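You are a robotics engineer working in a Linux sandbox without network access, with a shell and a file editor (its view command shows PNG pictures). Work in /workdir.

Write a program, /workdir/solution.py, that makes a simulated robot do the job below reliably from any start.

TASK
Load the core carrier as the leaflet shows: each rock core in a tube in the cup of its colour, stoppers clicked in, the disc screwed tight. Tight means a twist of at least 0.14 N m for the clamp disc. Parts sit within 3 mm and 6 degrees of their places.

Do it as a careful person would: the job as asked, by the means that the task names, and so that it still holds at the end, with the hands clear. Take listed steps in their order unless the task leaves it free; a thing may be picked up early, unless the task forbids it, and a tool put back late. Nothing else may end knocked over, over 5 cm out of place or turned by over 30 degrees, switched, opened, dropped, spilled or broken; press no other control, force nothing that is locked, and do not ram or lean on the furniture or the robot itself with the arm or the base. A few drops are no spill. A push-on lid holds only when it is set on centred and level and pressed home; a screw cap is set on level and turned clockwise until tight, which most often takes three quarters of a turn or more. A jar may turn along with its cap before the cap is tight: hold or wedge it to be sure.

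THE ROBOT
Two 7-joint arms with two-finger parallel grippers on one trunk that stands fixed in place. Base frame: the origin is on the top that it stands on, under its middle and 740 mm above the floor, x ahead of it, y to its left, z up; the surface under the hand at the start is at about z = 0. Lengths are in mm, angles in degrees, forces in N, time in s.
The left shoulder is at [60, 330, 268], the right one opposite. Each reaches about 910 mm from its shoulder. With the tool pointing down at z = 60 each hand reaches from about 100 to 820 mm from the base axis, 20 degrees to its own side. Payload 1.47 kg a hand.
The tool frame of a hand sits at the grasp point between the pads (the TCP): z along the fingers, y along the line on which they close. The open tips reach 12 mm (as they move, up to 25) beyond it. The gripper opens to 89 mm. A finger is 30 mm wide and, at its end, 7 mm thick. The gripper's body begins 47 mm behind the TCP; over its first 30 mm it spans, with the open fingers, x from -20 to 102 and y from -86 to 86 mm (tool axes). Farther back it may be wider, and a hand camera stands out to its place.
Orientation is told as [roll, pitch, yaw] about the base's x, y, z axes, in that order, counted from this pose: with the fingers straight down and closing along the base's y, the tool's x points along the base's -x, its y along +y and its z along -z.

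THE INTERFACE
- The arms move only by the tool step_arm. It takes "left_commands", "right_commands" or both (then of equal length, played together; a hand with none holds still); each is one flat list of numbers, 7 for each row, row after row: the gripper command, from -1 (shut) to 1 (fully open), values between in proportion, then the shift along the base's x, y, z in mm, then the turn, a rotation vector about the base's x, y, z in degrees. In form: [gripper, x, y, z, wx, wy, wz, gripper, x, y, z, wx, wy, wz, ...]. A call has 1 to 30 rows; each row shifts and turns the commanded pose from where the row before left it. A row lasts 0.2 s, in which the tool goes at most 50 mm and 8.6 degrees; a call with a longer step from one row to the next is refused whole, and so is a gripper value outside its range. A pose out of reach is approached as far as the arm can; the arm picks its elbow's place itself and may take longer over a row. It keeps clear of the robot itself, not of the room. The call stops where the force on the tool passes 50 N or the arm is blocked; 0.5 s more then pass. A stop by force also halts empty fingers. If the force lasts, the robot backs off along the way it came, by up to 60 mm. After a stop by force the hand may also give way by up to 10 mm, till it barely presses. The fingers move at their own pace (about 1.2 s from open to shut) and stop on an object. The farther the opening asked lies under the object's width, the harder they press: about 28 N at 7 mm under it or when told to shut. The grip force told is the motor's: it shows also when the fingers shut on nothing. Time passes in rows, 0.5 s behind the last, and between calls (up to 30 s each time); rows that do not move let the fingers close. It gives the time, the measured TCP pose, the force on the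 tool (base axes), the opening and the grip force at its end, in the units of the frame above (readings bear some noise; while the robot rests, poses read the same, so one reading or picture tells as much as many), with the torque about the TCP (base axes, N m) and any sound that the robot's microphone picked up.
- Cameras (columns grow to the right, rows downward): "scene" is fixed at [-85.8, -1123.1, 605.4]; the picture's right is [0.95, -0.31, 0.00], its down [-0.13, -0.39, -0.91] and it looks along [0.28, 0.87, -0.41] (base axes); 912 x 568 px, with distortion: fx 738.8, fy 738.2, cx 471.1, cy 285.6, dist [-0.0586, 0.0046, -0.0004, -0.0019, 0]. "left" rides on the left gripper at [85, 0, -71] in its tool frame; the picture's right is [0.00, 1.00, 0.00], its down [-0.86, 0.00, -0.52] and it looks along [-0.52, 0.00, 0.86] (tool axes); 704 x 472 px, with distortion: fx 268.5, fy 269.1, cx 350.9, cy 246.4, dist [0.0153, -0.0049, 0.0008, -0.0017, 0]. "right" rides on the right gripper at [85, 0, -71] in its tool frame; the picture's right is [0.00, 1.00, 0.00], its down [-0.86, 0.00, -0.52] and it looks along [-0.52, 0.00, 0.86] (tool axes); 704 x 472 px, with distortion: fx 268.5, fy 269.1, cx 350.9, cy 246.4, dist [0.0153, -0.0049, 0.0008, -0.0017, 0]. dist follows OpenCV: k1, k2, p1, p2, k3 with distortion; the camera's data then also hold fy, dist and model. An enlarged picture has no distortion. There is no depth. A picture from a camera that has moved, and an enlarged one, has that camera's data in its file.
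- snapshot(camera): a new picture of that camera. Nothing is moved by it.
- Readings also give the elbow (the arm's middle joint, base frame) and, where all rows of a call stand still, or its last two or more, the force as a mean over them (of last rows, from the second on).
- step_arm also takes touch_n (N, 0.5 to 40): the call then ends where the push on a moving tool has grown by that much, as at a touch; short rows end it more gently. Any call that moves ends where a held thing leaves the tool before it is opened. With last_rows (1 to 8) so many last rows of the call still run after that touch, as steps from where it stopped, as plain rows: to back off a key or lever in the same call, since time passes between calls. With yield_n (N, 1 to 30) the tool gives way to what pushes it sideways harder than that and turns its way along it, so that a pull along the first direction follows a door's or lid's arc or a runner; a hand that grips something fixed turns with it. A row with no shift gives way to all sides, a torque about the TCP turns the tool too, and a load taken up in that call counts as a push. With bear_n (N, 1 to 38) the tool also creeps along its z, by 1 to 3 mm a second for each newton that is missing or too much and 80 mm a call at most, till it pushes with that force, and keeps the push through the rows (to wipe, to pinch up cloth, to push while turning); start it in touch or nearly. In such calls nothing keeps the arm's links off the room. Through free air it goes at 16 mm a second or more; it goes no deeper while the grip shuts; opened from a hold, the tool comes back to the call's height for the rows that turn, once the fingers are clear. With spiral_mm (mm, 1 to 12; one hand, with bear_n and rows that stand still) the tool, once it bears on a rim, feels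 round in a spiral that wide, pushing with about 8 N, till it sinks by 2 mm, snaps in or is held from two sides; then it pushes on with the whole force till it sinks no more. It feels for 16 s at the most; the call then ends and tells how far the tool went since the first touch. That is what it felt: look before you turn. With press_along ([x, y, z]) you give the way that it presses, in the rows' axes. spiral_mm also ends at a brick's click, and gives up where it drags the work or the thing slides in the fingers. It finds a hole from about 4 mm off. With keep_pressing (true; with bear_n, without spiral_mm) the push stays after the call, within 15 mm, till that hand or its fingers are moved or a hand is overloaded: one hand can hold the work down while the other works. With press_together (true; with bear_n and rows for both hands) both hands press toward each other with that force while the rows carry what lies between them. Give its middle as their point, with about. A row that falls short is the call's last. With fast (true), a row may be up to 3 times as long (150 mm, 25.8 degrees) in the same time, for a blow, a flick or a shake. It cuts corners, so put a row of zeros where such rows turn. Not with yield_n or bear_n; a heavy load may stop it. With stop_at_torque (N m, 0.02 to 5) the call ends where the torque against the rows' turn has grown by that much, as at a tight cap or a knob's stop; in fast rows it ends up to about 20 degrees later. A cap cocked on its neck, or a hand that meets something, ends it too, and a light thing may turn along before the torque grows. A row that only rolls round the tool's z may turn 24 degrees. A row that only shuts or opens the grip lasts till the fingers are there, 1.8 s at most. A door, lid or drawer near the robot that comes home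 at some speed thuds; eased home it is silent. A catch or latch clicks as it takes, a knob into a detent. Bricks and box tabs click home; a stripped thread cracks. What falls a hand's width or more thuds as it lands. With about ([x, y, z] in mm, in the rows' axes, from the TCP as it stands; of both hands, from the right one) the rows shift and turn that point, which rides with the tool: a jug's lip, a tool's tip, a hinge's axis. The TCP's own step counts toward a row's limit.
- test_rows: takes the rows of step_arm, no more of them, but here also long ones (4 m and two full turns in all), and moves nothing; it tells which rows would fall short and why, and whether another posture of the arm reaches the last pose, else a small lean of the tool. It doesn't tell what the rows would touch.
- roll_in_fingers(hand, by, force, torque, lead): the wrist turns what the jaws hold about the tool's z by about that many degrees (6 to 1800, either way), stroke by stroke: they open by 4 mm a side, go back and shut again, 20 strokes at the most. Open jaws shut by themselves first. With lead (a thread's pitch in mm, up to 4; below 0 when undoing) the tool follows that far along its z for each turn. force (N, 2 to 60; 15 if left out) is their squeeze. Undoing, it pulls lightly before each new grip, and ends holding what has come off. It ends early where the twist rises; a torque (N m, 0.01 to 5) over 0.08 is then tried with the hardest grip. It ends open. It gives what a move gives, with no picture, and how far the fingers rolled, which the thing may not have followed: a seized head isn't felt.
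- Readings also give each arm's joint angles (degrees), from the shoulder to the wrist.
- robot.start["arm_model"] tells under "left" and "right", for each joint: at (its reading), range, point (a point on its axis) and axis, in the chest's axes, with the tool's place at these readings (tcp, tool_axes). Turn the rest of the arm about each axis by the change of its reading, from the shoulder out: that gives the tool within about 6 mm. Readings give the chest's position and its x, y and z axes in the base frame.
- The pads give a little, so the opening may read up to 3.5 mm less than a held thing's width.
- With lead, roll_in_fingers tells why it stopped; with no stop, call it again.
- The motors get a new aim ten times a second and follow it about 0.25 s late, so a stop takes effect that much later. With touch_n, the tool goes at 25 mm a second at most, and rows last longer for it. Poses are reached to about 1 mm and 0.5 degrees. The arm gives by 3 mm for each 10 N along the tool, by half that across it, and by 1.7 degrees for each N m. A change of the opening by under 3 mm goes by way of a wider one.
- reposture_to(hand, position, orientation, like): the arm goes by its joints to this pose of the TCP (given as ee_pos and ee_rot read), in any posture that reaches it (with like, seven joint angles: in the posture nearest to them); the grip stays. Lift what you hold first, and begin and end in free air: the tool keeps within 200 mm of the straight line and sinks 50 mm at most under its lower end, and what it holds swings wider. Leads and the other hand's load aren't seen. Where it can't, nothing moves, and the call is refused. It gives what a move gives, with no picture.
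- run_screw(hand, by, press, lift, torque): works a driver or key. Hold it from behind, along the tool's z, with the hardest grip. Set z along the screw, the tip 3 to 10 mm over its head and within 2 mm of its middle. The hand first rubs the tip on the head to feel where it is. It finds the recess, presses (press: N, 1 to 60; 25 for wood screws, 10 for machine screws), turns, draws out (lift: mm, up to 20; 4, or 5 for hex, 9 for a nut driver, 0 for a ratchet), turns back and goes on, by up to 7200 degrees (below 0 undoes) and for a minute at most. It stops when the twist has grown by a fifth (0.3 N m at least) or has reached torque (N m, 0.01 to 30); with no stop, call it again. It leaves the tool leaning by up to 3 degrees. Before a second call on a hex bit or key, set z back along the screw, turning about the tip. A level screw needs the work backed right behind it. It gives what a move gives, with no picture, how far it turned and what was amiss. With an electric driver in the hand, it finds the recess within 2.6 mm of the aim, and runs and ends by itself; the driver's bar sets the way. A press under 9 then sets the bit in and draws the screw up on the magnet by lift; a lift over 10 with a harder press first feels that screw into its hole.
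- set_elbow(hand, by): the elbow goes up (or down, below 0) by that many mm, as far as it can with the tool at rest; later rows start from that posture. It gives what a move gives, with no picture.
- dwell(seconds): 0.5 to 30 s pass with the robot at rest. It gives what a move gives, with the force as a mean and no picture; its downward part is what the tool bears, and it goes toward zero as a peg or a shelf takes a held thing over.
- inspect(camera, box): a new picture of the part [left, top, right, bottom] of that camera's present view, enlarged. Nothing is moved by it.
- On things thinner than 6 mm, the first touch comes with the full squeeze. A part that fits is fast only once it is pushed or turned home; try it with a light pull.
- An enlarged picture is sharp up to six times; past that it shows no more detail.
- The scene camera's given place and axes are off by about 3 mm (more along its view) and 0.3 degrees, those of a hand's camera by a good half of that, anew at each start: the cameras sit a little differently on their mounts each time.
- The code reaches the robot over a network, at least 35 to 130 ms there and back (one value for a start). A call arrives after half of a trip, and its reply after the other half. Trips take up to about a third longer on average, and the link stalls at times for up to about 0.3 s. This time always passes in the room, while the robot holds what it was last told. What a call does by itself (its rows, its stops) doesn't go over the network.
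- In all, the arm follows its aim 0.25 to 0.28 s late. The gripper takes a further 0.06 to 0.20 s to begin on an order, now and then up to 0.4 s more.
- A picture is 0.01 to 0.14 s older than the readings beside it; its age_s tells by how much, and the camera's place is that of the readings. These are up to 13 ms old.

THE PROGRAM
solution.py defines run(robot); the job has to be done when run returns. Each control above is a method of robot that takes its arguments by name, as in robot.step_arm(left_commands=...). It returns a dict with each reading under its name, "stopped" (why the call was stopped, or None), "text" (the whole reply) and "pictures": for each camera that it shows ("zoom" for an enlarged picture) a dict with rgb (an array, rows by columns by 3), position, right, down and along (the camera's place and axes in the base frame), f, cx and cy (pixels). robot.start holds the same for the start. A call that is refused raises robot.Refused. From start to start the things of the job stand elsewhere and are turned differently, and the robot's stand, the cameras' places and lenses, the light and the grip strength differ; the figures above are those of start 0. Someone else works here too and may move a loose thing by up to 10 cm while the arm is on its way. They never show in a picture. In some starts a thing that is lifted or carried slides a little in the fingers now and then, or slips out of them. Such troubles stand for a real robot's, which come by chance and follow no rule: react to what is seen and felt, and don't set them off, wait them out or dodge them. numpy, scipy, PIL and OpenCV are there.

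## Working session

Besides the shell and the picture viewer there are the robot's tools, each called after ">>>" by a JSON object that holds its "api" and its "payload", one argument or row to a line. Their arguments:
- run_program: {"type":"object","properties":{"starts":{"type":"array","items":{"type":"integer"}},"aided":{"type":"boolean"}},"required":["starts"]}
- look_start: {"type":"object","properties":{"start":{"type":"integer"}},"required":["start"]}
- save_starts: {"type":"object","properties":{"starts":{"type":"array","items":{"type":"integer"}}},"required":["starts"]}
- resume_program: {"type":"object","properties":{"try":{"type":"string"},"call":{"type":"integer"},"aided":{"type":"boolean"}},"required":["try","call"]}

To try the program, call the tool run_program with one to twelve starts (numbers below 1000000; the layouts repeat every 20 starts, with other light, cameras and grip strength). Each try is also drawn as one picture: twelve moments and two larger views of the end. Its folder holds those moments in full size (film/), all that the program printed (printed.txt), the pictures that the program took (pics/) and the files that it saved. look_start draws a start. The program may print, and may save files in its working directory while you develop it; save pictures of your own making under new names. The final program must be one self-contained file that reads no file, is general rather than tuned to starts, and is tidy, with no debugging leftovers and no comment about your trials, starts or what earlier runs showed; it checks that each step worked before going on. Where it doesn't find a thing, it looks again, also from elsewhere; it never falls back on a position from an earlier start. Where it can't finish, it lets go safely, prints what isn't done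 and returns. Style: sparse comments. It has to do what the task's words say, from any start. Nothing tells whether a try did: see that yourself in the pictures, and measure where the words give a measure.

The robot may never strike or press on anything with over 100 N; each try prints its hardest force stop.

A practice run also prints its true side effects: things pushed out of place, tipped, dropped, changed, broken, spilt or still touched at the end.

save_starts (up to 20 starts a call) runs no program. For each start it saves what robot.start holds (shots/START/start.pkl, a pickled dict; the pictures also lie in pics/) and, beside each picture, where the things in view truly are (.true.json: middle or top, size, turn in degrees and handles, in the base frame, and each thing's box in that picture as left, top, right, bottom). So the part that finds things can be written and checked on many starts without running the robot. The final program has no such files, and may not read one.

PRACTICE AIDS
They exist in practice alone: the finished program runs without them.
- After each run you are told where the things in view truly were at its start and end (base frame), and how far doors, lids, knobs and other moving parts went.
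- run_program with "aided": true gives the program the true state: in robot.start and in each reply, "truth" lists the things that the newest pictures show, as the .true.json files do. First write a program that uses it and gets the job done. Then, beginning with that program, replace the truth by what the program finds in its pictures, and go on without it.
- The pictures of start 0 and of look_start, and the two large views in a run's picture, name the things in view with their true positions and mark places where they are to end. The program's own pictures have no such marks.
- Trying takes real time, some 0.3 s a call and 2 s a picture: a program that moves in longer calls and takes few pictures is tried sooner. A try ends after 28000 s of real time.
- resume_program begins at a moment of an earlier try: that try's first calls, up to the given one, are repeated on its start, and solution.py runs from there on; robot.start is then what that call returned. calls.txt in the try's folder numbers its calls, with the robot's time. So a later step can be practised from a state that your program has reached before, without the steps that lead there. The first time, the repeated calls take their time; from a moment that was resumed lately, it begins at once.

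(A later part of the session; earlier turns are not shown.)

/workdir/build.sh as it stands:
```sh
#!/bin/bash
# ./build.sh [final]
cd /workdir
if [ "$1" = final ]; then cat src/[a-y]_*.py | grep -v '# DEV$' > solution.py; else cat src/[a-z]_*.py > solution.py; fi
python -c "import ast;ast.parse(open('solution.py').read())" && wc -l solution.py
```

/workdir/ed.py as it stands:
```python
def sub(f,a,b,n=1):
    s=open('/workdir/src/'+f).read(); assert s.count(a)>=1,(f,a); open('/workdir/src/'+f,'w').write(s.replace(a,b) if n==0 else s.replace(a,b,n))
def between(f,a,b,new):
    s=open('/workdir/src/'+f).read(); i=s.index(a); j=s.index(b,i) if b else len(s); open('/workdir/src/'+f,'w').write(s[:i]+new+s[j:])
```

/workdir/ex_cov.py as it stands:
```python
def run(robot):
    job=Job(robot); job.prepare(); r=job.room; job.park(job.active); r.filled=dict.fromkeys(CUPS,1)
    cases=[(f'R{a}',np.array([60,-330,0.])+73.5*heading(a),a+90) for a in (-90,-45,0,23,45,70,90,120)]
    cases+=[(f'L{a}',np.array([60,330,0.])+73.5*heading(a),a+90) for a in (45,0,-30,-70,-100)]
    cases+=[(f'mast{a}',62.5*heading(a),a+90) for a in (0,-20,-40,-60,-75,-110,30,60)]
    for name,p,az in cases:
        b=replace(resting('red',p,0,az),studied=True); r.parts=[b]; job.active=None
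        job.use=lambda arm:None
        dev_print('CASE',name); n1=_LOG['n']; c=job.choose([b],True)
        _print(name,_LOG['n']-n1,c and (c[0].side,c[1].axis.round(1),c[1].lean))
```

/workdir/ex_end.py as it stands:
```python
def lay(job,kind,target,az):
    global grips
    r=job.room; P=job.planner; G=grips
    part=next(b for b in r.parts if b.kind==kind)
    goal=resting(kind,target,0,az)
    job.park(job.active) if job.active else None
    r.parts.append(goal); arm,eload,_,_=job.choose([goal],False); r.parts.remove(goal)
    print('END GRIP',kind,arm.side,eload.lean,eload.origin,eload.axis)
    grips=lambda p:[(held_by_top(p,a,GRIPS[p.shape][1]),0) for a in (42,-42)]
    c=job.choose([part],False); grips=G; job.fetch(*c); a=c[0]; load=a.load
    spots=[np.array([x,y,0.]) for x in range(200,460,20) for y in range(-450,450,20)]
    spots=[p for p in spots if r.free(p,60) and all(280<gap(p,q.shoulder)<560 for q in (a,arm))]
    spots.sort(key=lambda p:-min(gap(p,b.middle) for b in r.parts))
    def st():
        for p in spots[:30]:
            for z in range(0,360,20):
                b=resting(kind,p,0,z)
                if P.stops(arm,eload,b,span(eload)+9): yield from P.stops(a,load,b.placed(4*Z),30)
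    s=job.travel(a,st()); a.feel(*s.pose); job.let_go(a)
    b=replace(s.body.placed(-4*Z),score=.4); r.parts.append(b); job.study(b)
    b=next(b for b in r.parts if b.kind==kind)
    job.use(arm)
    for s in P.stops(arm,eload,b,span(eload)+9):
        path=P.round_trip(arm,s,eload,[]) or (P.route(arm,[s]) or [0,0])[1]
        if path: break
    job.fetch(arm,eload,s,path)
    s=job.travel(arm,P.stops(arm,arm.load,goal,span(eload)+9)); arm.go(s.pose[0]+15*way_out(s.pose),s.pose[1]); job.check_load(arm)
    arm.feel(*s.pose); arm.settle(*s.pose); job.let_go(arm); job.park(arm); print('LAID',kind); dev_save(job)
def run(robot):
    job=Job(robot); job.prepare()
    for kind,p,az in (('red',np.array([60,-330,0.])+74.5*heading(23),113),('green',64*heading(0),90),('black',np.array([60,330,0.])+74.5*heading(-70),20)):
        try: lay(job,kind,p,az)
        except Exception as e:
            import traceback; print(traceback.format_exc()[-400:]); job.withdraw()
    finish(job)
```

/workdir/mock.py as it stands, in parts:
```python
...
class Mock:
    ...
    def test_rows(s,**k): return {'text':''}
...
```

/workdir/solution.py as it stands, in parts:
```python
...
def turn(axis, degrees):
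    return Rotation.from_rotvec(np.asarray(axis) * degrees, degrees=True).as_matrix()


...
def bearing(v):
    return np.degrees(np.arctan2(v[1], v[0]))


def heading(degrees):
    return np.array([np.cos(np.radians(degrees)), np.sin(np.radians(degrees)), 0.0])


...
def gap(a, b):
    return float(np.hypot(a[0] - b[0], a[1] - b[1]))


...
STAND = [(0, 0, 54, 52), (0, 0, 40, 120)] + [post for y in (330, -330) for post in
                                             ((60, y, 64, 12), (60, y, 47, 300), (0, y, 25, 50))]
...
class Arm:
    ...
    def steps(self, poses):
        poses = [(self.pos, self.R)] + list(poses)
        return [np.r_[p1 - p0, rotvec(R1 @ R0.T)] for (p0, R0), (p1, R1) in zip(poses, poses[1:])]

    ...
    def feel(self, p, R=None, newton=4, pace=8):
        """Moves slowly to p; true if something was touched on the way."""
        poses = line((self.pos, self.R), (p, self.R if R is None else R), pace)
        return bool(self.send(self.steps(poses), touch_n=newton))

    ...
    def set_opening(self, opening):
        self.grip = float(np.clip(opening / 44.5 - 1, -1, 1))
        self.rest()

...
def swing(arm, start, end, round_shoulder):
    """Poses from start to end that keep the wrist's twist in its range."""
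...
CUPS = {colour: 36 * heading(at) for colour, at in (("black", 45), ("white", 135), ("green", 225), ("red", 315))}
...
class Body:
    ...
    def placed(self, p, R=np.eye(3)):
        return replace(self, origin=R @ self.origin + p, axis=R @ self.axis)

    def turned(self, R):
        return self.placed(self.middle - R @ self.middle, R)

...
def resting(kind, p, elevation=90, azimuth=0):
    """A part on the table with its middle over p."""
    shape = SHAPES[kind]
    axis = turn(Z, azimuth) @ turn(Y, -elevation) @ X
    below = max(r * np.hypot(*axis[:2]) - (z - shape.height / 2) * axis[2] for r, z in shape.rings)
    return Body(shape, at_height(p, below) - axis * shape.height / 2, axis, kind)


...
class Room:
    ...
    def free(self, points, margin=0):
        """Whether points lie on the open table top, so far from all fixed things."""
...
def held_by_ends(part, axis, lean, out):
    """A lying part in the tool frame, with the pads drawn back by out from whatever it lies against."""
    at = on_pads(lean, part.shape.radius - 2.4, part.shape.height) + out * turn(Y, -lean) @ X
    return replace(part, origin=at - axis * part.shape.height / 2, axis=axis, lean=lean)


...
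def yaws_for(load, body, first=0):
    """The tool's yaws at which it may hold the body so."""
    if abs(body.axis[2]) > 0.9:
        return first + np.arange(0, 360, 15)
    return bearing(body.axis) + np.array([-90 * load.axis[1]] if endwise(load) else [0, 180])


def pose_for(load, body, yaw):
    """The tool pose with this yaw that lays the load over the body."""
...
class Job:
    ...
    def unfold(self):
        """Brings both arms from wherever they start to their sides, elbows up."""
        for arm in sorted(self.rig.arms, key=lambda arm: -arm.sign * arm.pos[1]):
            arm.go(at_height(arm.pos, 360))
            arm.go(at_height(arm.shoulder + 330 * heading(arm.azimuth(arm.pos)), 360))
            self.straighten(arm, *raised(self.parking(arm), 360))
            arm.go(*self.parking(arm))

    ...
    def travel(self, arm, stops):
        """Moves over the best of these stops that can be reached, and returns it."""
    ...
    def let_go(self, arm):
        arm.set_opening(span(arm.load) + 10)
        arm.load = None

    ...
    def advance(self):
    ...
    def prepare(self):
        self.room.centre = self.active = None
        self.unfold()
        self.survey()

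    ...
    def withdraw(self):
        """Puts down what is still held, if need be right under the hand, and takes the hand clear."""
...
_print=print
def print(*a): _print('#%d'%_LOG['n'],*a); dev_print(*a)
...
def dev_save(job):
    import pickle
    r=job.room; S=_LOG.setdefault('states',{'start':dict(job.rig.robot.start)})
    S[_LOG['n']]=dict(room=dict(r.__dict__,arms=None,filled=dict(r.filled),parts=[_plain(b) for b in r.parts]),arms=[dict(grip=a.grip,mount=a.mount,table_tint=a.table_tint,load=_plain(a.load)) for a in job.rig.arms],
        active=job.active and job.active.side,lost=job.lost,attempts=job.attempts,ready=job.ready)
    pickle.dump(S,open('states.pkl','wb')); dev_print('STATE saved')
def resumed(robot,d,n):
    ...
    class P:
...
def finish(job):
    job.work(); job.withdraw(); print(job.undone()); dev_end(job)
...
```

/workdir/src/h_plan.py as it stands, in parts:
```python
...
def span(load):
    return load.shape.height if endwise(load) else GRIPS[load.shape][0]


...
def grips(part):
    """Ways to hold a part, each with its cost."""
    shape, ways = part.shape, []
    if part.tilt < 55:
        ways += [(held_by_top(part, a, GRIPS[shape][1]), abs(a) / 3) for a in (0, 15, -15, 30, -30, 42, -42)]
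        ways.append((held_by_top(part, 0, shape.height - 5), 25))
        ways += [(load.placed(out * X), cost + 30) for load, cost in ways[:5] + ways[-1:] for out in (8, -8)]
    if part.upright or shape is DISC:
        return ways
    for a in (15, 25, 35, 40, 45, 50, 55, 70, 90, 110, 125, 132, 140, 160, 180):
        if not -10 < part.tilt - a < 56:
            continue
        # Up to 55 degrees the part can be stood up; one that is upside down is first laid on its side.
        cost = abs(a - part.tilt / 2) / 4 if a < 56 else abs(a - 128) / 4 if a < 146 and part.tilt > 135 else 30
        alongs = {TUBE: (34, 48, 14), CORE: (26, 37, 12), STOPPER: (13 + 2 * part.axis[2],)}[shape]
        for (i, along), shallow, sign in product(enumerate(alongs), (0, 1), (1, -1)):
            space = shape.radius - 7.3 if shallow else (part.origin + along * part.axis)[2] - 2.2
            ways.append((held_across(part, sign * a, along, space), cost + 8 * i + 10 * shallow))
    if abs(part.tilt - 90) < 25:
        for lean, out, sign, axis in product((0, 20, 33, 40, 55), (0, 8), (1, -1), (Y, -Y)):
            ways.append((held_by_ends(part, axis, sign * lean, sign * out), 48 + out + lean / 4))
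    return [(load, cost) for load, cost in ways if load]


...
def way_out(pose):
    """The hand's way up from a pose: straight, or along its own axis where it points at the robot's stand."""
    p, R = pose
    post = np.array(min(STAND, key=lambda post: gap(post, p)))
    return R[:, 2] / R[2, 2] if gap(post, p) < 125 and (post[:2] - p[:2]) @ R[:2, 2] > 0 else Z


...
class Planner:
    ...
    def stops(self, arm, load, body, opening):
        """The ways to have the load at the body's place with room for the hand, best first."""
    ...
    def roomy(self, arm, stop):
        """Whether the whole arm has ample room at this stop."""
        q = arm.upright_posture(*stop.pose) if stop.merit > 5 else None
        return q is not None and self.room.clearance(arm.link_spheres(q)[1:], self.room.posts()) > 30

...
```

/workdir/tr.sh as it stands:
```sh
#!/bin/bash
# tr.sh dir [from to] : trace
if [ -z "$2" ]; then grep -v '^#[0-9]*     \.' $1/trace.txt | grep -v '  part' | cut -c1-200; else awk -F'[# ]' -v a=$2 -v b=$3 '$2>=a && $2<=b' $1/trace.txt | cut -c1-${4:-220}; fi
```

>>> {"api": "run_program", "payload": {
  "starts": [60],
  "aided": true
}}

```text
start 60: the program ran to its end; ended at 134 s after 184 calls; force stops 0; side effects: none; picture: runs/027_start60/film.png
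truly, at the start (base frame, mm): core tube middle [242.0, 213.0, 29.0], turned 106.0 degrees; red rock core middle [404.0, -4.0, 22.0], turned 14.0 degrees; core tube middle [468.0, 37.0, 29.0], turned 140.0 degrees; black rock core middle [265.0, -213.0, 22.0], turned 125.0 degrees; core tube middle [452.0, 267.0, 29.0], turned -48.0 degrees; white rock core middle [270.0, -256.0, 22.0], turned 45.0 degrees; core tube middle [222.0, 67.0, 29.0], turned -47.0 degrees; green rock core middle [275.0, -130.0, 22.0], turned 121.0 degrees; tube stopper middle [211.0, 161.0, 10.0], turned 31.0 degrees; tube stopper middle [393.0, 56.0, 10.0], turned -133.0 degrees; tube stopper middle [223.0, -78.0, 10.0], turned -105.0 degrees; tube stopper middle [423.0, -154.0, 10.0], turned -44.0 degrees; clamp disc middle [362.0, -305.0, 12.0], turned 81.0 degrees; core carrier leaflet middle [614.0, -50.0, 133.0], turned -90.0 degrees
truly, at the end (base frame, mm): core tube middle [242.0, 213.0, 29.0], turned 106.0 degrees; red rock core middle [404.0, -4.0, 22.0], turned 14.0 degrees; core tube middle [468.0, 37.0, 29.0], turned 140.0 degrees; black rock core middle [265.0, -213.0, 22.0], turned 125.0 degrees; core tube middle [452.0, 267.0, 29.0], turned -48.0 degrees; white rock core middle [270.0, -256.0, 22.0], turned 45.0 degrees; core tube middle [222.0, 67.0, 29.0], turned -47.0 degrees; green rock core middle [275.0, -130.0, 22.0], turned 121.0 degrees; tube stopper middle [211.0, 161.0, 10.0], turned 31.0 degrees; tube stopper middle [393.0, 56.0, 10.0], turned -133.0 degrees; tube stopper middle [223.0, -78.0, 10.0], turned -105.0 degrees; tube stopper middle [423.0, -154.0, 10.0], turned -44.0 degrees; clamp disc middle [362.0, -305.0, 12.0], turned 81.0 degrees
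R-90 5 ('right', array([-0., -1., -0.]), -40)
R-45 12 None
R0 5 ('right', array([-0., -1., -0.]), -40)
R23 12 None
R45 12 None
R70 5 ('right', array([-0., -1., -0.]), -40)
R90 3 None
R120 1 None
L45 12 None
L0 5 ('left', array([-0., -1., -0.]), -40)
L-30 12 None
L-70 5 ('left', array([-0., -1., -0.]), -40)
L-100 2 None
mast0 2 ('left', array([-0., -1., -0.]), -40)
mast-20 2 ('left', array([-0., -1., -0.]), -40)
mast-40 2 ('left', array([-0., -1., -0.]), -33)
mast-60 3 None
mast-75 0 None
mast-110 0 None
mast30 5 ('right', array([-0., -1., -0.]), -33)
mast60 3 None
```

```bash
cd /workdir && sed -n '/CASE R0/,/CASE R70/p;/CASE R90/,/CASE L45/p;/CASE mast-60/,/CASE mast-75/p' runs/027_start60/trace.txt | cut -c1-125 | sed 's/the arm would meet//; s/and 0.0 degrees//'
```

```text
#93 CASE R0
#94   test right 23 (row 23:  the robot's body; short by 16.0 mm ; no clear p
#95   test right 24 (row 24:  the robot's body; short by 16.0 mm ; no clear p
#96   test right 26 (row 26:  the robot's body; short by 15.0 mm ; no clear p
#96 option right red [ 133.5  -352.      9.75] -66.80 [-0. -1. -0.] -180.00 False False
#98 option right red [ 133.5  -352.      9.75] -69.70 [-0. -1. -0.] -180.00 False True
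#98 CASE R23
#99   test right 20 (row 19:  the robot's body; short by 5.0 mm ; no clear po
#100   test right 21 (row 21:  the robot's body; short by 18.0 mm ; no clear p
#101   test right 23 (row 23:  the robot's body; short by 18.0 mm ; no clear p
#101 option right red [ 136.25 -321.53    9.75] -66.80 [-0. -1. -0.] -157.00 False False
#102   test right 20 (row 20:  the robot's body; short by 7.0 mm ; no clear po
#103   test right 21 (row 21:  the robot's body; short by 6.0 mm ; no clear po
#104   test right 23 (row 23:  the robot's body; short by 7.0 mm ; no clear po
#104 option right red [ 136.25 -321.53    9.75] -69.70 [-0. -1. -0.] -157.00 False False
#105   test right 20 (row 19:  the robot's body; short by 15.0 mm ; no clear p
#106   test right 21 (row 20:  the robot's body; short by 13.0 mm ; no clear p
#107   test right 22 (row 21:  the robot's body; short by 11.0 mm ; no clear p
#107 option right red [ 136.25 -321.53    9.75] -70.40 [-0. -1. -0.] -157.00 False False
#108   test right 20 (row 20:  the robot's body; short by 13.0 mm ; no clear p
#109   test right 21 (row 21:  the robot's body; short by 15.0 mm ; no clear p
#110   test right 22 (row 22:  the robot's body; short by 16.0 mm ; no clear p
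#110 option right red [ 136.25 -321.53    9.75] -73.30 [-0. -1. -0.] -157.00 False False
#110 CASE R45
#111   test right 21 (row 21:  the robot's body; short by 17.0 mm ; no clear p
#112   test right 22 (row 22:  the robot's body; short by 19.0 mm ; no clear p
#113   test right 24 (row 23:  the robot's body; short by 4.0 mm ; no clear po
#113 option right red [ 127.53 -293.58    9.75] -66.80 [-0. -1. -0.] -135.00 False False
#114   test right 21 (row 21:  the robot's body; short by 8.0 mm ; no clear po
#115   test right 22 (row 22:  the robot's body; short by 8.0 mm ; no clear po
#116   test right 24 (row 24:  the robot's body; short by 9.0 mm ; no clear po
#116 option right red [ 127.53 -293.58    9.75] -69.70 [-0. -1. -0.] -135.00 False False
#117   test right 21 (row 12:  the robot's body; short by 11.0 mm and 2.0 degrees; no clear p
#118   test right 22 (row 21:  the robot's body; short by 14.0 mm ; no clear p
#119   test right 23 (row 22:  the robot's body; short by 8.0 mm ; no clear po
#119 option right red [ 127.53 -293.58    9.75] -70.40 [-0. -1. -0.] -135.00 False False
#120   test right 21 (row 21:  the robot's body; short by 15.0 mm ; no clear p
#121   test right 22 (row 22:  the robot's body; short by 17.0 mm ; no clear p
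#122   test right 23 (row 23:  the robot's body; short by 15.0 mm ; no clear p
#122 option right red [ 127.53 -293.58    9.75] -73.40 [-0. -1. -0.] -135.00 False False
#122 CASE R70
#127 CASE R90
#127 option right red [  82.   -256.5     9.75] -66.80 [-0. -1. -0.] -90.00 False False
#127 option right red [  82.   -256.5     9.75] -69.70 [-0. -1. -0.] -90.00 False False
#128   test right 25 (row 25:  the robot's body; short by 18.0 mm ; no clear p
#129   test right 16 (row 16:  the robot's body; short by 20.0 mm ; no clear p
#129 option right red [  82.   -256.5     9.75] -70.40 [-0. -1. -0.] -90.00 False False
#130   test right 26 (row 26:  the robot's body; short by 9.0 mm ; another pos
#130 option right red [  82.   -256.5     9.75] -73.40 [-0. -1. -0.] -90.00 False False
#130 CASE R120
#130 option right red [  42.3  -255.35    9.75] -66.80 [-0. -1. -0.] -60.00 False False
#130 option right red [  42.3  -255.35    9.75] -69.70 [-0. -1. -0.] -60.00 False False
#131   test right 26 (row 24:  the robot's body; short by 3.0 mm ; no clear po
#131 option right red [  42.3  -255.35    9.75] -70.40 [-0. -1. -0.] -60.00 False False
#131 option right red [  42.3  -255.35    9.75] -73.40 [-0. -1. -0.] -60.00 False False
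#131 CASE L45
#173 CASE mast-60
#174   test left 20 (row 15:  the other arm; short by 41.0 mm and 3.0 degrees; another postu
#175   test left 21 (row 14:  the other arm; short by 26.0 mm and 1.0 degrees; another postu
#176   test left 22 (row 15:  the other arm; short by 68.0 mm and 4.0 degrees; another postu
#176 option left red [ 12.2  -65.13   9.75] -94.00 [-0. -1. -0.] -240.00 False False
#176 CASE mast-75
```

```bash
cd /workdir && sed -i 's/product((0, 20, 33, 40, 55), (0, 8)/product((0, 20, 33, 40, 55), (0, 8, 14)/' src/h_plan.py && python - <<'EOF'
s=open('ex_end.py').read()
i=s.index("    spots=[np.array"); j=s.index("    b=replace(s.body.placed(-4*Z)")
s=s[:i]+'''    spots=[np.array([x,y,0.]) for x in range(200,460,20) for y in range(-450,450,20)]
    spots=[p for p in spots if r.free(p,60) and all(280<gap(p,q.shoulder)<560 for q in (a,arm))]
    spots.sort(key=lambda p:-min(gap(p,b.middle) for b in r.parts))
    def st():
        for p in spots[:30]:
            for z in range(0,360,20):
                if any(P.roomy(arm,replace(q,merit=9)) for q in P.stops(arm,eload,resting(kind,p,0,z),span(eload)+9)): yield from P.stops(a,load,resting(kind,p,25,z).placed(4*Z),30)
    s=job.travel(a,st()); a.feel(*s.pose); job.let_go(a)
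'''+s[j:].replace("b=replace(s.body.placed(-4*Z),score=.4)","b=replace(resting(kind,s.body.middle,0,bearing(s.body.axis)),score=.4)")
i=s.index("def run(robot)")
s=s[:i]+'''def run(robot):
    job=Job(robot); job.prepare(); r=job.room
    while sum(r.filled.values())<5:
        try: job.advance()
        except Trouble as t: print(t)
    dev_save(job); print('READY',r.filled)
    cases(job)
def cases(job):
    r=job.room
    for kind,(p,az) in zip([c for c in CUPS if r.filled[c]==1],((63.5*heading(0),90),(np.array([60,330,0.])+74.5*heading(-30),60))):
        try: lay(job,kind,p,az)
        except Exception as e:
            import traceback; print(traceback.format_exc()[-300:]); job.withdraw()
    finish(job)
'''
open('ex_end.py','w').write(s)
EOF
./build.sh; cat ex_end.py >> solution.py
```

```text
1969 solution.py
```

>>> {"api": "run_program", "payload": {
  "starts": [60],
  "aided": true
}}

```text
start 60: the program ran to its end; ended at 942 s after 729 calls; force stops 0; side effects: none; picture: runs/028_start60/film.png
truly, at the start (base frame, mm): core tube middle [242.0, 213.0, 29.0], turned 106.0 degrees; red rock core middle [404.0, -4.0, 22.0], turned 14.0 degrees; core tube middle [468.0, 37.0, 29.0], turned 140.0 degrees; black rock core middle [265.0, -213.0, 22.0], turned 125.0 degrees; core tube middle [452.0, 267.0, 29.0], turned -48.0 degrees; white rock core middle [270.0, -256.0, 22.0], turned 45.0 degrees; core tube middle [222.0, 67.0, 29.0], turned -47.0 degrees; green rock core middle [275.0, -130.0, 22.0], turned 121.0 degrees; tube stopper middle [211.0, 161.0, 10.0], turned 31.0 degrees; tube stopper middle [393.0, 56.0, 10.0], turned -133.0 degrees; tube stopper middle [223.0, -78.0, 10.0], turned -105.0 degrees; tube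 stopper middle [423.0, -154.0, 10.0], turned -44.0 degrees; clamp disc middle [362.0, -305.0, 12.0], turned 81.0 degrees; core carrier leaflet middle [614.0, -50.0, 133.0], turned -90.0 degrees
truly, at the end (base frame, mm): core tube middle [299.0, -24.0, 35.0], turned 91.0 degrees; red rock core middle [351.0, -76.0, 32.0], turned -8.0 degrees; core tube middle [299.0, -75.0, 35.0], turned 139.0 degrees; black rock core middle [349.0, -25.0, 32.0], turned -52.0 degrees; core tube middle [351.0, -75.0, 35.0], turned -78.0 degrees; white rock core middle [299.0, -24.0, 32.0], turned 159.0 degrees; core tube middle [350.0, -24.0, 35.0], turned -77.0 degrees; green rock core middle [299.0, -76.0, 32.0], turned 125.0 degrees; tube stopper middle [299.0, -24.0, 67.0], turned -90.0 degrees; tube stopper middle [351.0, -75.0, 67.0], turned -36.0 degrees; tube stopper middle [350.0, -24.0, 67.0], turned -120.0 degrees; tube stopper middle [299.0, -75.0, 67.0], turned -29.0 degrees; clamp disc middle [325.0, -50.0, 88.0], turned 126.0 degrees
#230 READY {'black': 1, 'white': 1, 'green': 1, 'red': 2}
#235 END GRIP black left -40 [ 3.6  22.   23.42] [-0. -1. -0.]
#281 STUDY black [441. 430.  10.] tilt 90 0.82 black err [-0.1 -0.1 -0.2] 90
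#307 LAID black
#325 ", line 2007, in cases
    try: lay(job,kind,p,az)
         ~~~^^^^^^^^^^^^^^^
  File "solution.py", line 1976, in lay
    r.parts.append(goal); arm,eload,_,_=job.choose([goal],False); r.parts.remove(goal)
                          ^^^^^^^^^^^^^
TypeError: cannot unpack non-iterable NoneType object

#405 STUDY black [63.  1. 10.] tilt 90 0.71 black err [-0.1  0.9 -0.2] 90
#514 STUDY black [311. 124.   9.] tilt 89 0.81 black err [ 0.6  0.7 -0.8] 90
#729 []
#729 END {'black': 3, 'white': 3, 'green': 3, 'red': 3} True 941.8 cpu 85
```

```bash
cd /workdir && sed -n '/^#307 LAID/,/^#325/p' runs/028_start60/trace.txt | grep -v '     \.' | cut -c1-125 | sed 's/the arm would meet//; s/and 0.0 degrees//' | head -40;  ./tr.sh runs/028_start60 470 512 150 | grep -v STATE | cut -c1-150
```

```text
#307 LAID black
#307 STATE saved
#308   test left 20 (row 18:  the robot's body; short by 8.0 mm ; no clear po
#309   test left 21 (row 19:  the robot's body; short by 7.0 mm ; no clear po
#310   test left 23 (row 21:  the robot's body; short by 5.0 mm ; no clear po
#310 option left white [113.52 273.7    9.75] -66.10 [-0. -1. -0.] -210.00 False False
#311   test left 20 (row 19:  the robot's body; short by 16.0 mm ; no clear p
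#312   test left 21 (row 20:  the robot's body; short by 15.0 mm ; no clear p
#313   test left 23 (row 22:  the robot's body; short by 15.0 mm ; no clear p
#313 option left white [113.52 273.7    9.75] -69.20 [-0. -1. -0.] -210.00 False False
#314   test left 20 (row 17:  the robot's body; short by 12.0 mm ; no clear p
#315   test left 21 (row 18:  the robot's body; short by 11.0 mm ; no clear p
#316   test left 21 (row 18:  the robot's body; short by 8.0 mm ; no clear po
#316 option left white [113.52 273.7    9.75] -69.60 [-0. -1. -0.] -210.00 False False
#317   test left 20 (row 18:  the robot's body; short by 7.0 mm ; no clear po
#318   test left 21 (row 19:  the robot's body; short by 8.0 mm ; no clear po
#319   test left 21 (row 20:  the robot's body; short by 19.0 mm ; no clear p
#319 option left white [113.52 273.7    9.75] -72.70 [-0. -1. -0.] -210.00 False False
#320   test left 20 (row 19:  the robot's body; short by 10.0 mm ; no clear p
#321   test left 21 (row 20:  the robot's body; short by 8.0 mm ; no clear po
#322   test left 23 (row 22:  the robot's body; short by 8.0 mm ; no clear po
#322 option left white [113.52 273.7    9.75] -75.20 [-0. -1. -0.] -210.00 False False
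#323   test left 20 (row 19:  the robot's body; short by 13.0 mm ; no clear p
#324   test left 21 (row 20:  the robot's body; short by 9.0 mm ; no clear po
#325   test left 22 (row 21:  the robot's body; short by 5.0 mm ; no clear po
#470     . step_a r 1  560.70 [135.1   0.7 100.4] [  0.4 -39.7 179.6] F [ 0.1  0.  -0.2] 53.1 [103   6 -46 138  40  69  31]  
#471     . step_a r 1  561.50 [134.8   0.9 100.6] [  0.3 -39.7 179.7] F [0.  1.  0.8] 53.1 [103   6 -46 138  40  69  31]  
#473     . step_a r 1  562.80 [134.8   0.9 100.6] [  0.3 -39.7 179.7] F [ 0.2  1.3 -0.1] 53.1 [103   6 -46 138  40  69  31]  
#474 hover black [ 62.48 -21.25   9.75] 0.64 black err [-0.08 -0.75  0.38]
#475     . step_a r 12 {'touch_n': 5} 567.30 [74.3  1.1 29.3] [ -0.2 -39.8 179.5] F [-0.7 -0.4 -0.7] 53.1 [108  15 -41 144  57  60  22]  
#476     . step_a r 1  568.10 [74.4  1.1 29.5] [ -0.2 -39.8 179.6] F [-0.2  1.   0.3] 53.1 [108  15 -41 144  57  60  22]  
#477 down black [ 64.24 -21.37   9.75] 0.68 black err [ 0.93 -0.64 -0.45]
#478     . step_a r 1  569.20 [76.6  0.  30.6] [   0.   -40.3 -179.5] F [ 0.1 -0.4 -0.2] 53.1 [108  16 -41 143  56  61  22]  
#479     . step_a r 1  570.90 [76.6  0.  30.7] [   0.   -40.3 -179.6] F [ 0.4 -0.1  0.5] 43.9 [108  16 -41 143  56  61  22]  
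#480     . step_a r 1  571.70 [76.6  0.  30.7] [   0.   -40.3 -179.6] F [-0.5 -0.4  0.5] 43.9 [108  16 -41 143  56  61  22]  
#482   test right 27 (row 18: the arm would meet the other arm; short by 10.0 mm and 7.0 degrees; no clear post
#483   test right 29 (row 19: the arm would meet the other arm; short by 5.0 mm and 4.0 degrees; no clear postu
#484   test right 16 (row 11: the arm would meet the other arm; short by 9.0 mm and 7.0 degrees; no clear postu
#485   test right 16 (row 11: the arm would meet the other arm; short by 5.0 mm and 4.0 degrees; no clear postu
#486   test right 17 (row 12: the arm would meet the other arm; short by 14.0 mm and 11.0 degrees; no clear pos
#487   test right 20 (row 16: the arm would meet the other arm; short by 34.0 mm and 0.0 degrees; no clear post
#488   test right 21 (row 17: the arm would meet the other arm; short by 34.0 mm and 0.0 degrees; no clear post
#490     . step_a r 19  578.50 [304.2 137.9 104.2] [ -0.1 -40.2 -60. ] F [ 0.7 -1.  -1.2] 43.9 [ 74  42   1  81 -28  88 -37]  
#491     . step_a r 1  579.30 [304.1 134.9  96.9] [  0.1 -39.7 -60.1] F [-1.2 -0.3 -0.5] 43.9 [ 76  41  -2  83 -26  86 -37]  
#492     . step_a r 1  580.10 [304.1 134.9  97. ] [  0.  -39.7 -60.1] F [-0.5 -0.2  0.2] 43.9 [ 76  41  -2  83 -26  86 -37]  
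#493 held black 0.71 seen [0.43 0.   1.15] [ 0. -0.  0.] 0.79
#494     . step_a r 1  581.60 [304.1 134.9  97. ] [  0.  -39.7 -60.1] F [-0.3 -0.8 -0.1] 43.9 [ 76  41  -2  83 -26  86 -37]  
#496     . step_a r 8 {'touch_n': 3} 585.80 [304.3 135.2  34.4] [  0.1 -39.7 -60.1] F [0.1 0.6 0. ] 43.9 [ 65  48  13  83 -36  84 -29]  
#497     . step_a r 6 {'touch_n': 2} 587.50 [303.3 135.3  30.5] [  0.  -40.2 -60. ] F [-0.6  0.8  0.3] 43.9 [ 65  49  12  83 -36  84 -29] stopped in r
#498     . step_a r 1  588.70 [303.3 135.3  30.4] [  0.  -40.2 -60. ] F [ 0.  -0.4  0.1] 53.9 [ 65  49  12  83 -36  84 -29]  
#500     . step_a r 27  594.80 [309.2 125.6 121.2] [  0.1   0.2 121.3] F [ 0.3 -0.2  0.7] 53.9 [ 65  17  -4 114   1  49 119]  
#501     . step_a r 1  595.60 [311.2 124.8 119.9] [ -0.1  -0.3 121.4] F [ 0.6  0.4 -0.4] 53.9 [ 65  17  -4 115   2  49 118]  
#502     . step_a r 1  597.00 [311.1 124.9 120. ] [ -0.1  -0.3 121.4] F [ 0.2 -0.5  0. ] 88.7 [ 65  17  -4 115   2  49 118]  
#503     . step_a r 1  597.80 [311.1 124.9 120. ] [ -0.1  -0.3 121.4] F [ 0.6 -0.1 -0.2] 88.7 [ 65  17  -4 115   2  49 118]  
#506     . step_a r 17  602.10 [310.2 125.4 120.4] [   0.1    0.  -118.7] F [0.3 0.1 0. ] 88.7 [ 49  17  13 114  -5  49   4]  
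#507     . step_a r 1  603.00 [309.2 124.9 119.4] [   0.1   -0.1 -118.8] F [-0.9  0.2 -0.2] 88.7 [ 49  17  13 115  -5  49   4]  
#508     . step_a r 1  603.80 [309.3 124.9 119.6] [   0.1   -0.1 -118.8] F [ 0.2 -0.3  0.3] 88.7 [ 49  17  13 114  -5  49   4]  
#511     . step_a r 17  608.00 [309.8 125.  119.9] [ 0.  -0.1  0.8] F [ 0.7 -0.2 -0.4] 88.7 [  35   19   28  114  -12   50 -111]  
#512     . step_a r 1  608.90 [309.9 125.1 119.9] [-0.1  0.4  1.4] F [-0.7  0.2  0.3] 88.7 [  35   19   28  114  -11   50 -112]  
```

```bash
cd /workdir && python - <<'EOF'
from ed import *
between('h_plan.py','def way_out(pose):','@dataclass','''def way_out(pose):
    """The hand's way up from a pose: straight, or well back where it points at the robot's stand."""
    p, R = pose
    post, back = np.array(min(STAND, key=lambda post: gap(post, p))), -R[:, 2] * [1, 1, 0]
    return Z + 3.5 * back if gap(post, p) < 125 and (p[:2] - post[:2]) @ back[:2] > 0 else Z


''')
EOF
./build.sh; cat ex_cov.py >> solution.py
```

```text
1969 solution.py
```

>>> {"api": "run_program", "payload": {
  "starts": [60],
  "aided": true
}}

```text
start 60: the program ran to its end; ended at 138 s after 187 calls; force stops 0; side effects: none; picture: runs/029_start60/film.png
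truly, at the start (base frame, mm): core tube middle [242.0, 213.0, 29.0], turned 106.0 degrees; red rock core middle [404.0, -4.0, 22.0], turned 14.0 degrees; core tube middle [468.0, 37.0, 29.0], turned 140.0 degrees; black rock core middle [265.0, -213.0, 22.0], turned 125.0 degrees; core tube middle [452.0, 267.0, 29.0], turned -48.0 degrees; white rock core middle [270.0, -256.0, 22.0], turned 45.0 degrees; core tube middle [222.0, 67.0, 29.0], turned -47.0 degrees; green rock core middle [275.0, -130.0, 22.0], turned 121.0 degrees; tube stopper middle [211.0, 161.0, 10.0], turned 31.0 degrees; tube stopper middle [393.0, 56.0, 10.0], turned -133.0 degrees; tube stopper middle [223.0, -78.0, 10.0], turned -105.0 degrees; tube stopper middle [423.0, -154.0, 10.0], turned -44.0 degrees; clamp disc middle [362.0, -305.0, 12.0], turned 81.0 degrees; core carrier leaflet middle [614.0, -50.0, 133.0], turned -90.0 degrees
truly, at the end (base frame, mm): core tube middle [242.0, 213.0, 29.0], turned 106.0 degrees; red rock core middle [404.0, -4.0, 22.0], turned 14.0 degrees; core tube middle [468.0, 37.0, 29.0], turned 140.0 degrees; black rock core middle [265.0, -213.0, 22.0], turned 125.0 degrees; core tube middle [452.0, 267.0, 29.0], turned -48.0 degrees; white rock core middle [270.0, -256.0, 22.0], turned 45.0 degrees; core tube middle [222.0, 67.0, 29.0], turned -47.0 degrees; green rock core middle [275.0, -130.0, 22.0], turned 121.0 degrees; tube stopper middle [211.0, 161.0, 10.0], turned 31.0 degrees; tube stopper middle [393.0, 56.0, 10.0], turned -133.0 degrees; tube stopper middle [223.0, -78.0, 10.0], turned -105.0 degrees; tube stopper middle [423.0, -154.0, 10.0], turned -44.0 degrees; clamp disc middle [362.0, -305.0, 12.0], turned 81.0 degrees
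R-90 5 ('right', array([-0., -1., -0.]), -40)
R-45 14 ('right', array([-0., -1., -0.]), -40)
R0 6 ('right', array([-0., -1., -0.]), -40)
R23 14 ('right', array([-0., -1., -0.]), -40)
R45 9 ('right', array([-0., -1., -0.]), -33)
R70 4 ('right', array([-0., -1., -0.]), -40)
R90 0 None
R120 0 None
L45 14 ('left', array([-0., -1., -0.]), -40)
L0 14 ('left', array([-0., -1., -0.]), -33)
L-30 14 ('left', array([-0., -1., -0.]), -40)
L-70 4 ('left', array([-0., -1., -0.]), -40)
L-100 0 None
mast0 0 None
mast-20 2 ('left', array([-0., -1., -0.]), -33)
mast-40 2 ('left', array([-0., -1., -0.]), -33)
mast-60 2 None
mast-75 0 None
mast-110 0 None
mast30 5 ('right', array([-0., -1., -0.]), -33)
mast60 2 None
```

```bash
cd /workdir && python - <<'EOF'
from ed import *
between('h_plan.py','def way_out(pose):','@dataclass','''def way_out(pose):
    """The hand's way up from a pose: straight, but backward from the mast's foot and still more from a column's."""
    p, R = pose
    post, back = np.array(min(STAND, key=lambda post: gap(post, p)))[:2], -R[:, 2] * [1, 1, 0]
    if gap(post, p) < 125 and (p[:2] - post) @ back[:2] > 0:
        return Z + (3.5 if post[1] else 1.3) * back
    return Z


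''')
EOF
./build.sh; cat ex_end.py >> solution.py; cat >> solution.py <<'EOF'
def run(robot):
    job=resumed(robot,'028_start60',307)
    lay(job,'white',np.array([60,330,0.])+74.5*heading(-30),60)
    finish(job)
EOF
```

```text
1971 solution.py
```

>>> {"api": "resume_program", "payload": {
  "try": "028_start60",
  "call": 307,
  "aided": true
}}

```text
start 60: the program crashed; ended at 389 s after 19 calls; force stops 0; side effects: none; picture: runs/030_start60/film.png
truly, at the start (base frame, mm): core tube middle [242.0, 213.0, 29.0], turned 106.0 degrees; red rock core middle [404.0, -4.0, 22.0], turned 14.0 degrees; core tube middle [468.0, 37.0, 29.0], turned 140.0 degrees; black rock core middle [265.0, -213.0, 22.0], turned 125.0 degrees; core tube middle [452.0, 267.0, 29.0], turned -48.0 degrees; white rock core middle [270.0, -256.0, 22.0], turned 45.0 degrees; core tube middle [222.0, 67.0, 29.0], turned -47.0 degrees; green rock core middle [275.0, -130.0, 22.0], turned 121.0 degrees; tube stopper middle [211.0, 161.0, 10.0], turned 31.0 degrees; tube stopper middle [393.0, 56.0, 10.0], turned -133.0 degrees; tube stopper middle [223.0, -78.0, 10.0], turned -105.0 degrees; tube stopper middle [423.0, -154.0, 10.0], turned -44.0 degrees; clamp disc middle [362.0, -305.0, 12.0], turned 81.0 degrees; core carrier leaflet middle [614.0, -50.0, 133.0], turned -90.0 degrees
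truly, at the end (base frame, mm): core tube middle [300.0, -25.0, 35.0], turned 91.0 degrees; red rock core middle [351.0, -75.0, 32.0], turned -9.0 degrees; core tube middle [299.0, -75.0, 35.0], turned 141.0 degrees; black rock core middle [63.0, 0.0, 10.0], turned 0.0 degrees; core tube middle [351.0, -75.0, 35.0], turned -78.0 degrees; white rock core middle [270.0, -256.0, 22.0], turned 45.0 degrees; core tube middle [351.0, -25.0, 35.0], turned -77.0 degrees; green rock core middle [275.0, -130.0, 22.0], turned 121.0 degrees; tube stopper middle [211.0, 161.0, 10.0], turned 31.0 degrees; tube stopper middle [393.0, 56.0, 10.0], turned -133.0 degrees; tube stopper middle [223.0, -78.0, 10.0], turned -105.0 degrees; tube stopper middle [423.0, -154.0, 10.0], turned -44.0 degrees; clamp disc middle [362.0, -305.0, 12.0], turned 81.0 degrees
Traceback (most recent call last):
  File "solution.py", line 2015, in run
    lay(job,'white',np.array([60,330,0.])+74.5*heading(-30),60)
    ~~~^^^^^^^^^^^^^^^^^^^^^^^^^^^^^^^^^^^^^^^^^^^^^^^^^^^^^^^^
  File "solution.py", line 1978, in lay
    r.parts.append(goal); arm,eload,_,_=job.choose([goal],False); r.parts.remove(goal)
                          ^^^^^^^^^^^^^
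TypeError: cannot unpack non-iterable NoneType object
```

```bash
cd /workdir && grep -v '     \.' runs/030_start60/trace.txt | cut -c1-125 | sed 's/the arm would meet//; s/and 0.0 degrees//' | head -30; sed -n '/CASE L-30/,/CASE L-70/p' runs/029_start60/trace.txt | cut -c1-125 | sed 's/the arm would meet//; s/and 0.0 degrees//'
```

```text
#309   test left 25 (row 24:  the robot's body; short by 17.0 mm ; no clear p
#310   test left 27 (row 26:  the robot's body; short by 16.0 mm ; no clear p
#311   test left 16 (row 16:  the robot's body; short by 35.0 mm ; no clear p
#311 option left white [113.52 273.7    9.75] -66.10 [-0. -1. -0.] -210.00 False False
#312   test left 25 (row 24:  the robot's body; short by 9.0 mm ; no clear po
#313   test left 27 (row 26:  the robot's body; short by 9.0 mm ; no clear po
#314   test left 16 (row 16:  the robot's body; short by 28.0 mm ; no clear p
#314 option left white [113.52 273.7    9.75] -69.20 [-0. -1. -0.] -210.00 False False
#315   test left 24 (row 23:  the robot's body; short by 17.0 mm ; no clear p
#316   test left 26 (row 25:  the robot's body; short by 16.0 mm ; no clear p
#317   test left 28 (row 27:  the robot's body; short by 12.0 mm ; no clear p
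#317 option left white [113.52 273.7    9.75] -69.60 [-0. -1. -0.] -210.00 False False
#318   test left 24 (row 23:  the robot's body; short by 8.0 mm ; no clear po
#319   test left 26 (row 25:  the robot's body; short by 8.0 mm ; no clear po
#320   test left 28 (row 28:  the robot's body; short by 20.0 mm ; no clear p
#320 option left white [113.52 273.7    9.75] -72.70 [-0. -1. -0.] -210.00 False False
#321   test left 25 (row 25:  the robot's body; short by 8.0 mm ; no clear po
#322   test left 27 (row 27:  the robot's body; short by 6.0 mm ; no clear po
#323   test left 16 (row 16:  the robot's body; short by 8.0 mm ; no clear po
#323 option left white [113.52 273.7    9.75] -75.20 [-0. -1. -0.] -210.00 False False
#324   test left 24 (row 24:  the robot's body; short by 9.0 mm ; no clear po
#325   test left 26 (row 26:  the robot's body; short by 18.0 mm ; no clear p
#326   test left 28 (row 28:  the robot's body; short by 10.0 mm ; no clear p
#326 option left white [113.52 273.7    9.75] -75.20 [-0. -1. -0.] -210.00 False False
#156 CASE L-30
#157   test left 25 (row 25:  the robot's body; short by 14.0 mm ; no clear p
#158   test left 27 (row 27:  the robot's body; short by 14.0 mm ; no clear p
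#159   test left 16 (row 16:  the robot's body; short by 14.0 mm ; no clear p
#159 option left red [112.65 274.2    9.75] -66.80 [-0. -1. -0.] -210.00 False False
#160   test left 25 (row 25:  the robot's body; short by 5.0 mm ; no clear po
#161   test left 27 (row 27:  the robot's body; short by 6.0 mm ; no clear po
#162   test left 16 (row 16:  the robot's body; short by 6.0 mm ; no clear po
#162 option left red [112.65 274.2    9.75] -69.70 [-0. -1. -0.] -210.00 False False
#163   test left 24 (row 24:  the robot's body; short by 17.0 mm ; no clear p
#164   test left 26 (row 26:  the robot's body; short by 16.0 mm ; no clear p
#165   test left 28 (row 28:  the robot's body; short by 18.0 mm ; no clear p
#165 option left red [112.65 274.2    9.75] -70.40 [-0. -1. -0.] -210.00 False False
#166   test left 24 (row 24:  the robot's body; short by 7.0 mm ; no clear po
#167   test left 26 (row 26:  the robot's body; short by 8.0 mm ; no clear po
#168   test left 28 (row 28:  the robot's body; short by 9.0 mm ; no clear po
#168 option left red [112.65 274.2    9.75] -73.30 [-0. -1. -0.] -210.00 False False
#170 option left red [112.65 274.2    9.75] -75.20 [-0. -1. -0.] -210.00 False True
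#170 CASE L-70
```

```bash
cd /workdir && cat > ex_col.py <<'EOF'
def run(robot):
    import re
    job=Job(robot); job.unfold(); L,Rr=job.rig.arms
    def probe(arm,c,az,lean,dz=0):
        out=heading(az); b=resting('red',c+73*out,0,az+90)
        load=held_by_ends(b,Y,lean,0); p,R=min((pose_for(load,x,yaws_for(load,x)[0]) for x in (b,b.turned(turn(Z,180)))),key=lambda q:q[1][:,2]@out)
        p=p+dz*Z; far=p+170*out
        a=swing(arm,(arm.pos,arm.R),(far+100*Z,R),True); a=a[::-2][::-1]
        poses=a+[(far,R),(p+40*out,R),(p-10*out,R)]
        t=robot.test_rows(**{arm.side+'_commands':[float(v) for s in arm.steps(poses) for v in (arm.grip,*s)]})['text']
        m=re.findall(r'row (\d+): ([^;]*); short by ([\d.]+) mm and ([\d.]+)',t)
        if not m: return 'ok'
        return '%.0f'%(float(m[0][2])-10) if int(m[0][0])==len(poses) else 'early'
    for opening in (89,70,53,44):
        L.set_opening(opening)
        _print(opening,[(lean,[probe(L,np.array([60,330,0.]),az,lean) for az in (-30,0)]) for lean in (-15,-20,-27,-33,-40)])
    _print('dz',[probe(L,np.array([60,330,0.]),-30,-33,dz) for dz in (-10,-5,5,10,20,40)])
EOF
./build.sh && cat ex_col.py >> solution.py
```

```text
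1971 solution.py
```

>>> {"api": "run_program", "payload": {
  "starts": [60],
  "aided": true
}}

```text
start 60: the program ran to its end; ended at 20 s after 58 calls; force stops 0; side effects: none; picture: runs/031_start60/film.png
truly, at the start (base frame, mm): core tube middle [242.0, 213.0, 29.0], turned 106.0 degrees; red rock core middle [404.0, -4.0, 22.0], turned 14.0 degrees; core tube middle [468.0, 37.0, 29.0], turned 140.0 degrees; black rock core middle [265.0, -213.0, 22.0], turned 125.0 degrees; core tube middle [452.0, 267.0, 29.0], turned -48.0 degrees; white rock core middle [270.0, -256.0, 22.0], turned 45.0 degrees; core tube middle [222.0, 67.0, 29.0], turned -47.0 degrees; green rock core middle [275.0, -130.0, 22.0], turned 121.0 degrees; tube stopper middle [211.0, 161.0, 10.0], turned 31.0 degrees; tube stopper middle [393.0, 56.0, 10.0], turned -133.0 degrees; tube stopper middle [223.0, -78.0, 10.0], turned -105.0 degrees; tube stopper middle [423.0, -154.0, 10.0], turned -44.0 degrees; clamp disc middle [362.0, -305.0, 12.0], turned 81.0 degrees; core carrier leaflet middle [614.0, -50.0, 133.0], turned -90.0 degrees
truly, at the end (base frame, mm): core tube middle [242.0, 213.0, 29.0], turned 106.0 degrees; red rock core middle [404.0, -4.0, 22.0], turned 14.0 degrees; core tube middle [468.0, 37.0, 29.0], turned 140.0 degrees; black rock core middle [265.0, -213.0, 22.0], turned 125.0 degrees; core tube middle [452.0, 267.0, 29.0], turned -48.0 degrees; white rock core middle [270.0, -256.0, 22.0], turned 45.0 degrees; core tube middle [222.0, 67.0, 29.0], turned -47.0 degrees; green rock core middle [275.0, -130.0, 22.0], turned 121.0 degrees; tube stopper middle [211.0, 161.0, 10.0], turned 31.0 degrees; tube stopper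 middle [393.0, 56.0, 10.0], turned -133.0 degrees; tube stopper middle [223.0, -78.0, 10.0], turned -105.0 degrees; tube stopper middle [423.0, -154.0, 10.0], turned -44.0 degrees; clamp disc middle [362.0, -305.0, 12.0], turned 81.0 degrees
89 [(-15, ['early', '41']), (-20, ['22', '25']), (-27, ['13', '14']), (-33, ['14', '15']), (-40, ['10', '22'])]
70 [(-15, ['early', '41']), (-20, ['22', '25']), (-27, ['25', '26']), (-33, ['18', '15']), (-40, ['33', '22'])]
53 [(-15, ['early', '41']), (-20, ['22', '25']), (-27, ['25', '26']), (-33, ['21', '20']), (-40, ['33', '22'])]
44 [(-15, ['early', '41']), (-20, ['24', '25']), (-27, ['25', '26']), (-33, ['21', '22']), (-40, ['33', '22'])]
dz ['15', '18', '25', 'early', 'early', '36']
```

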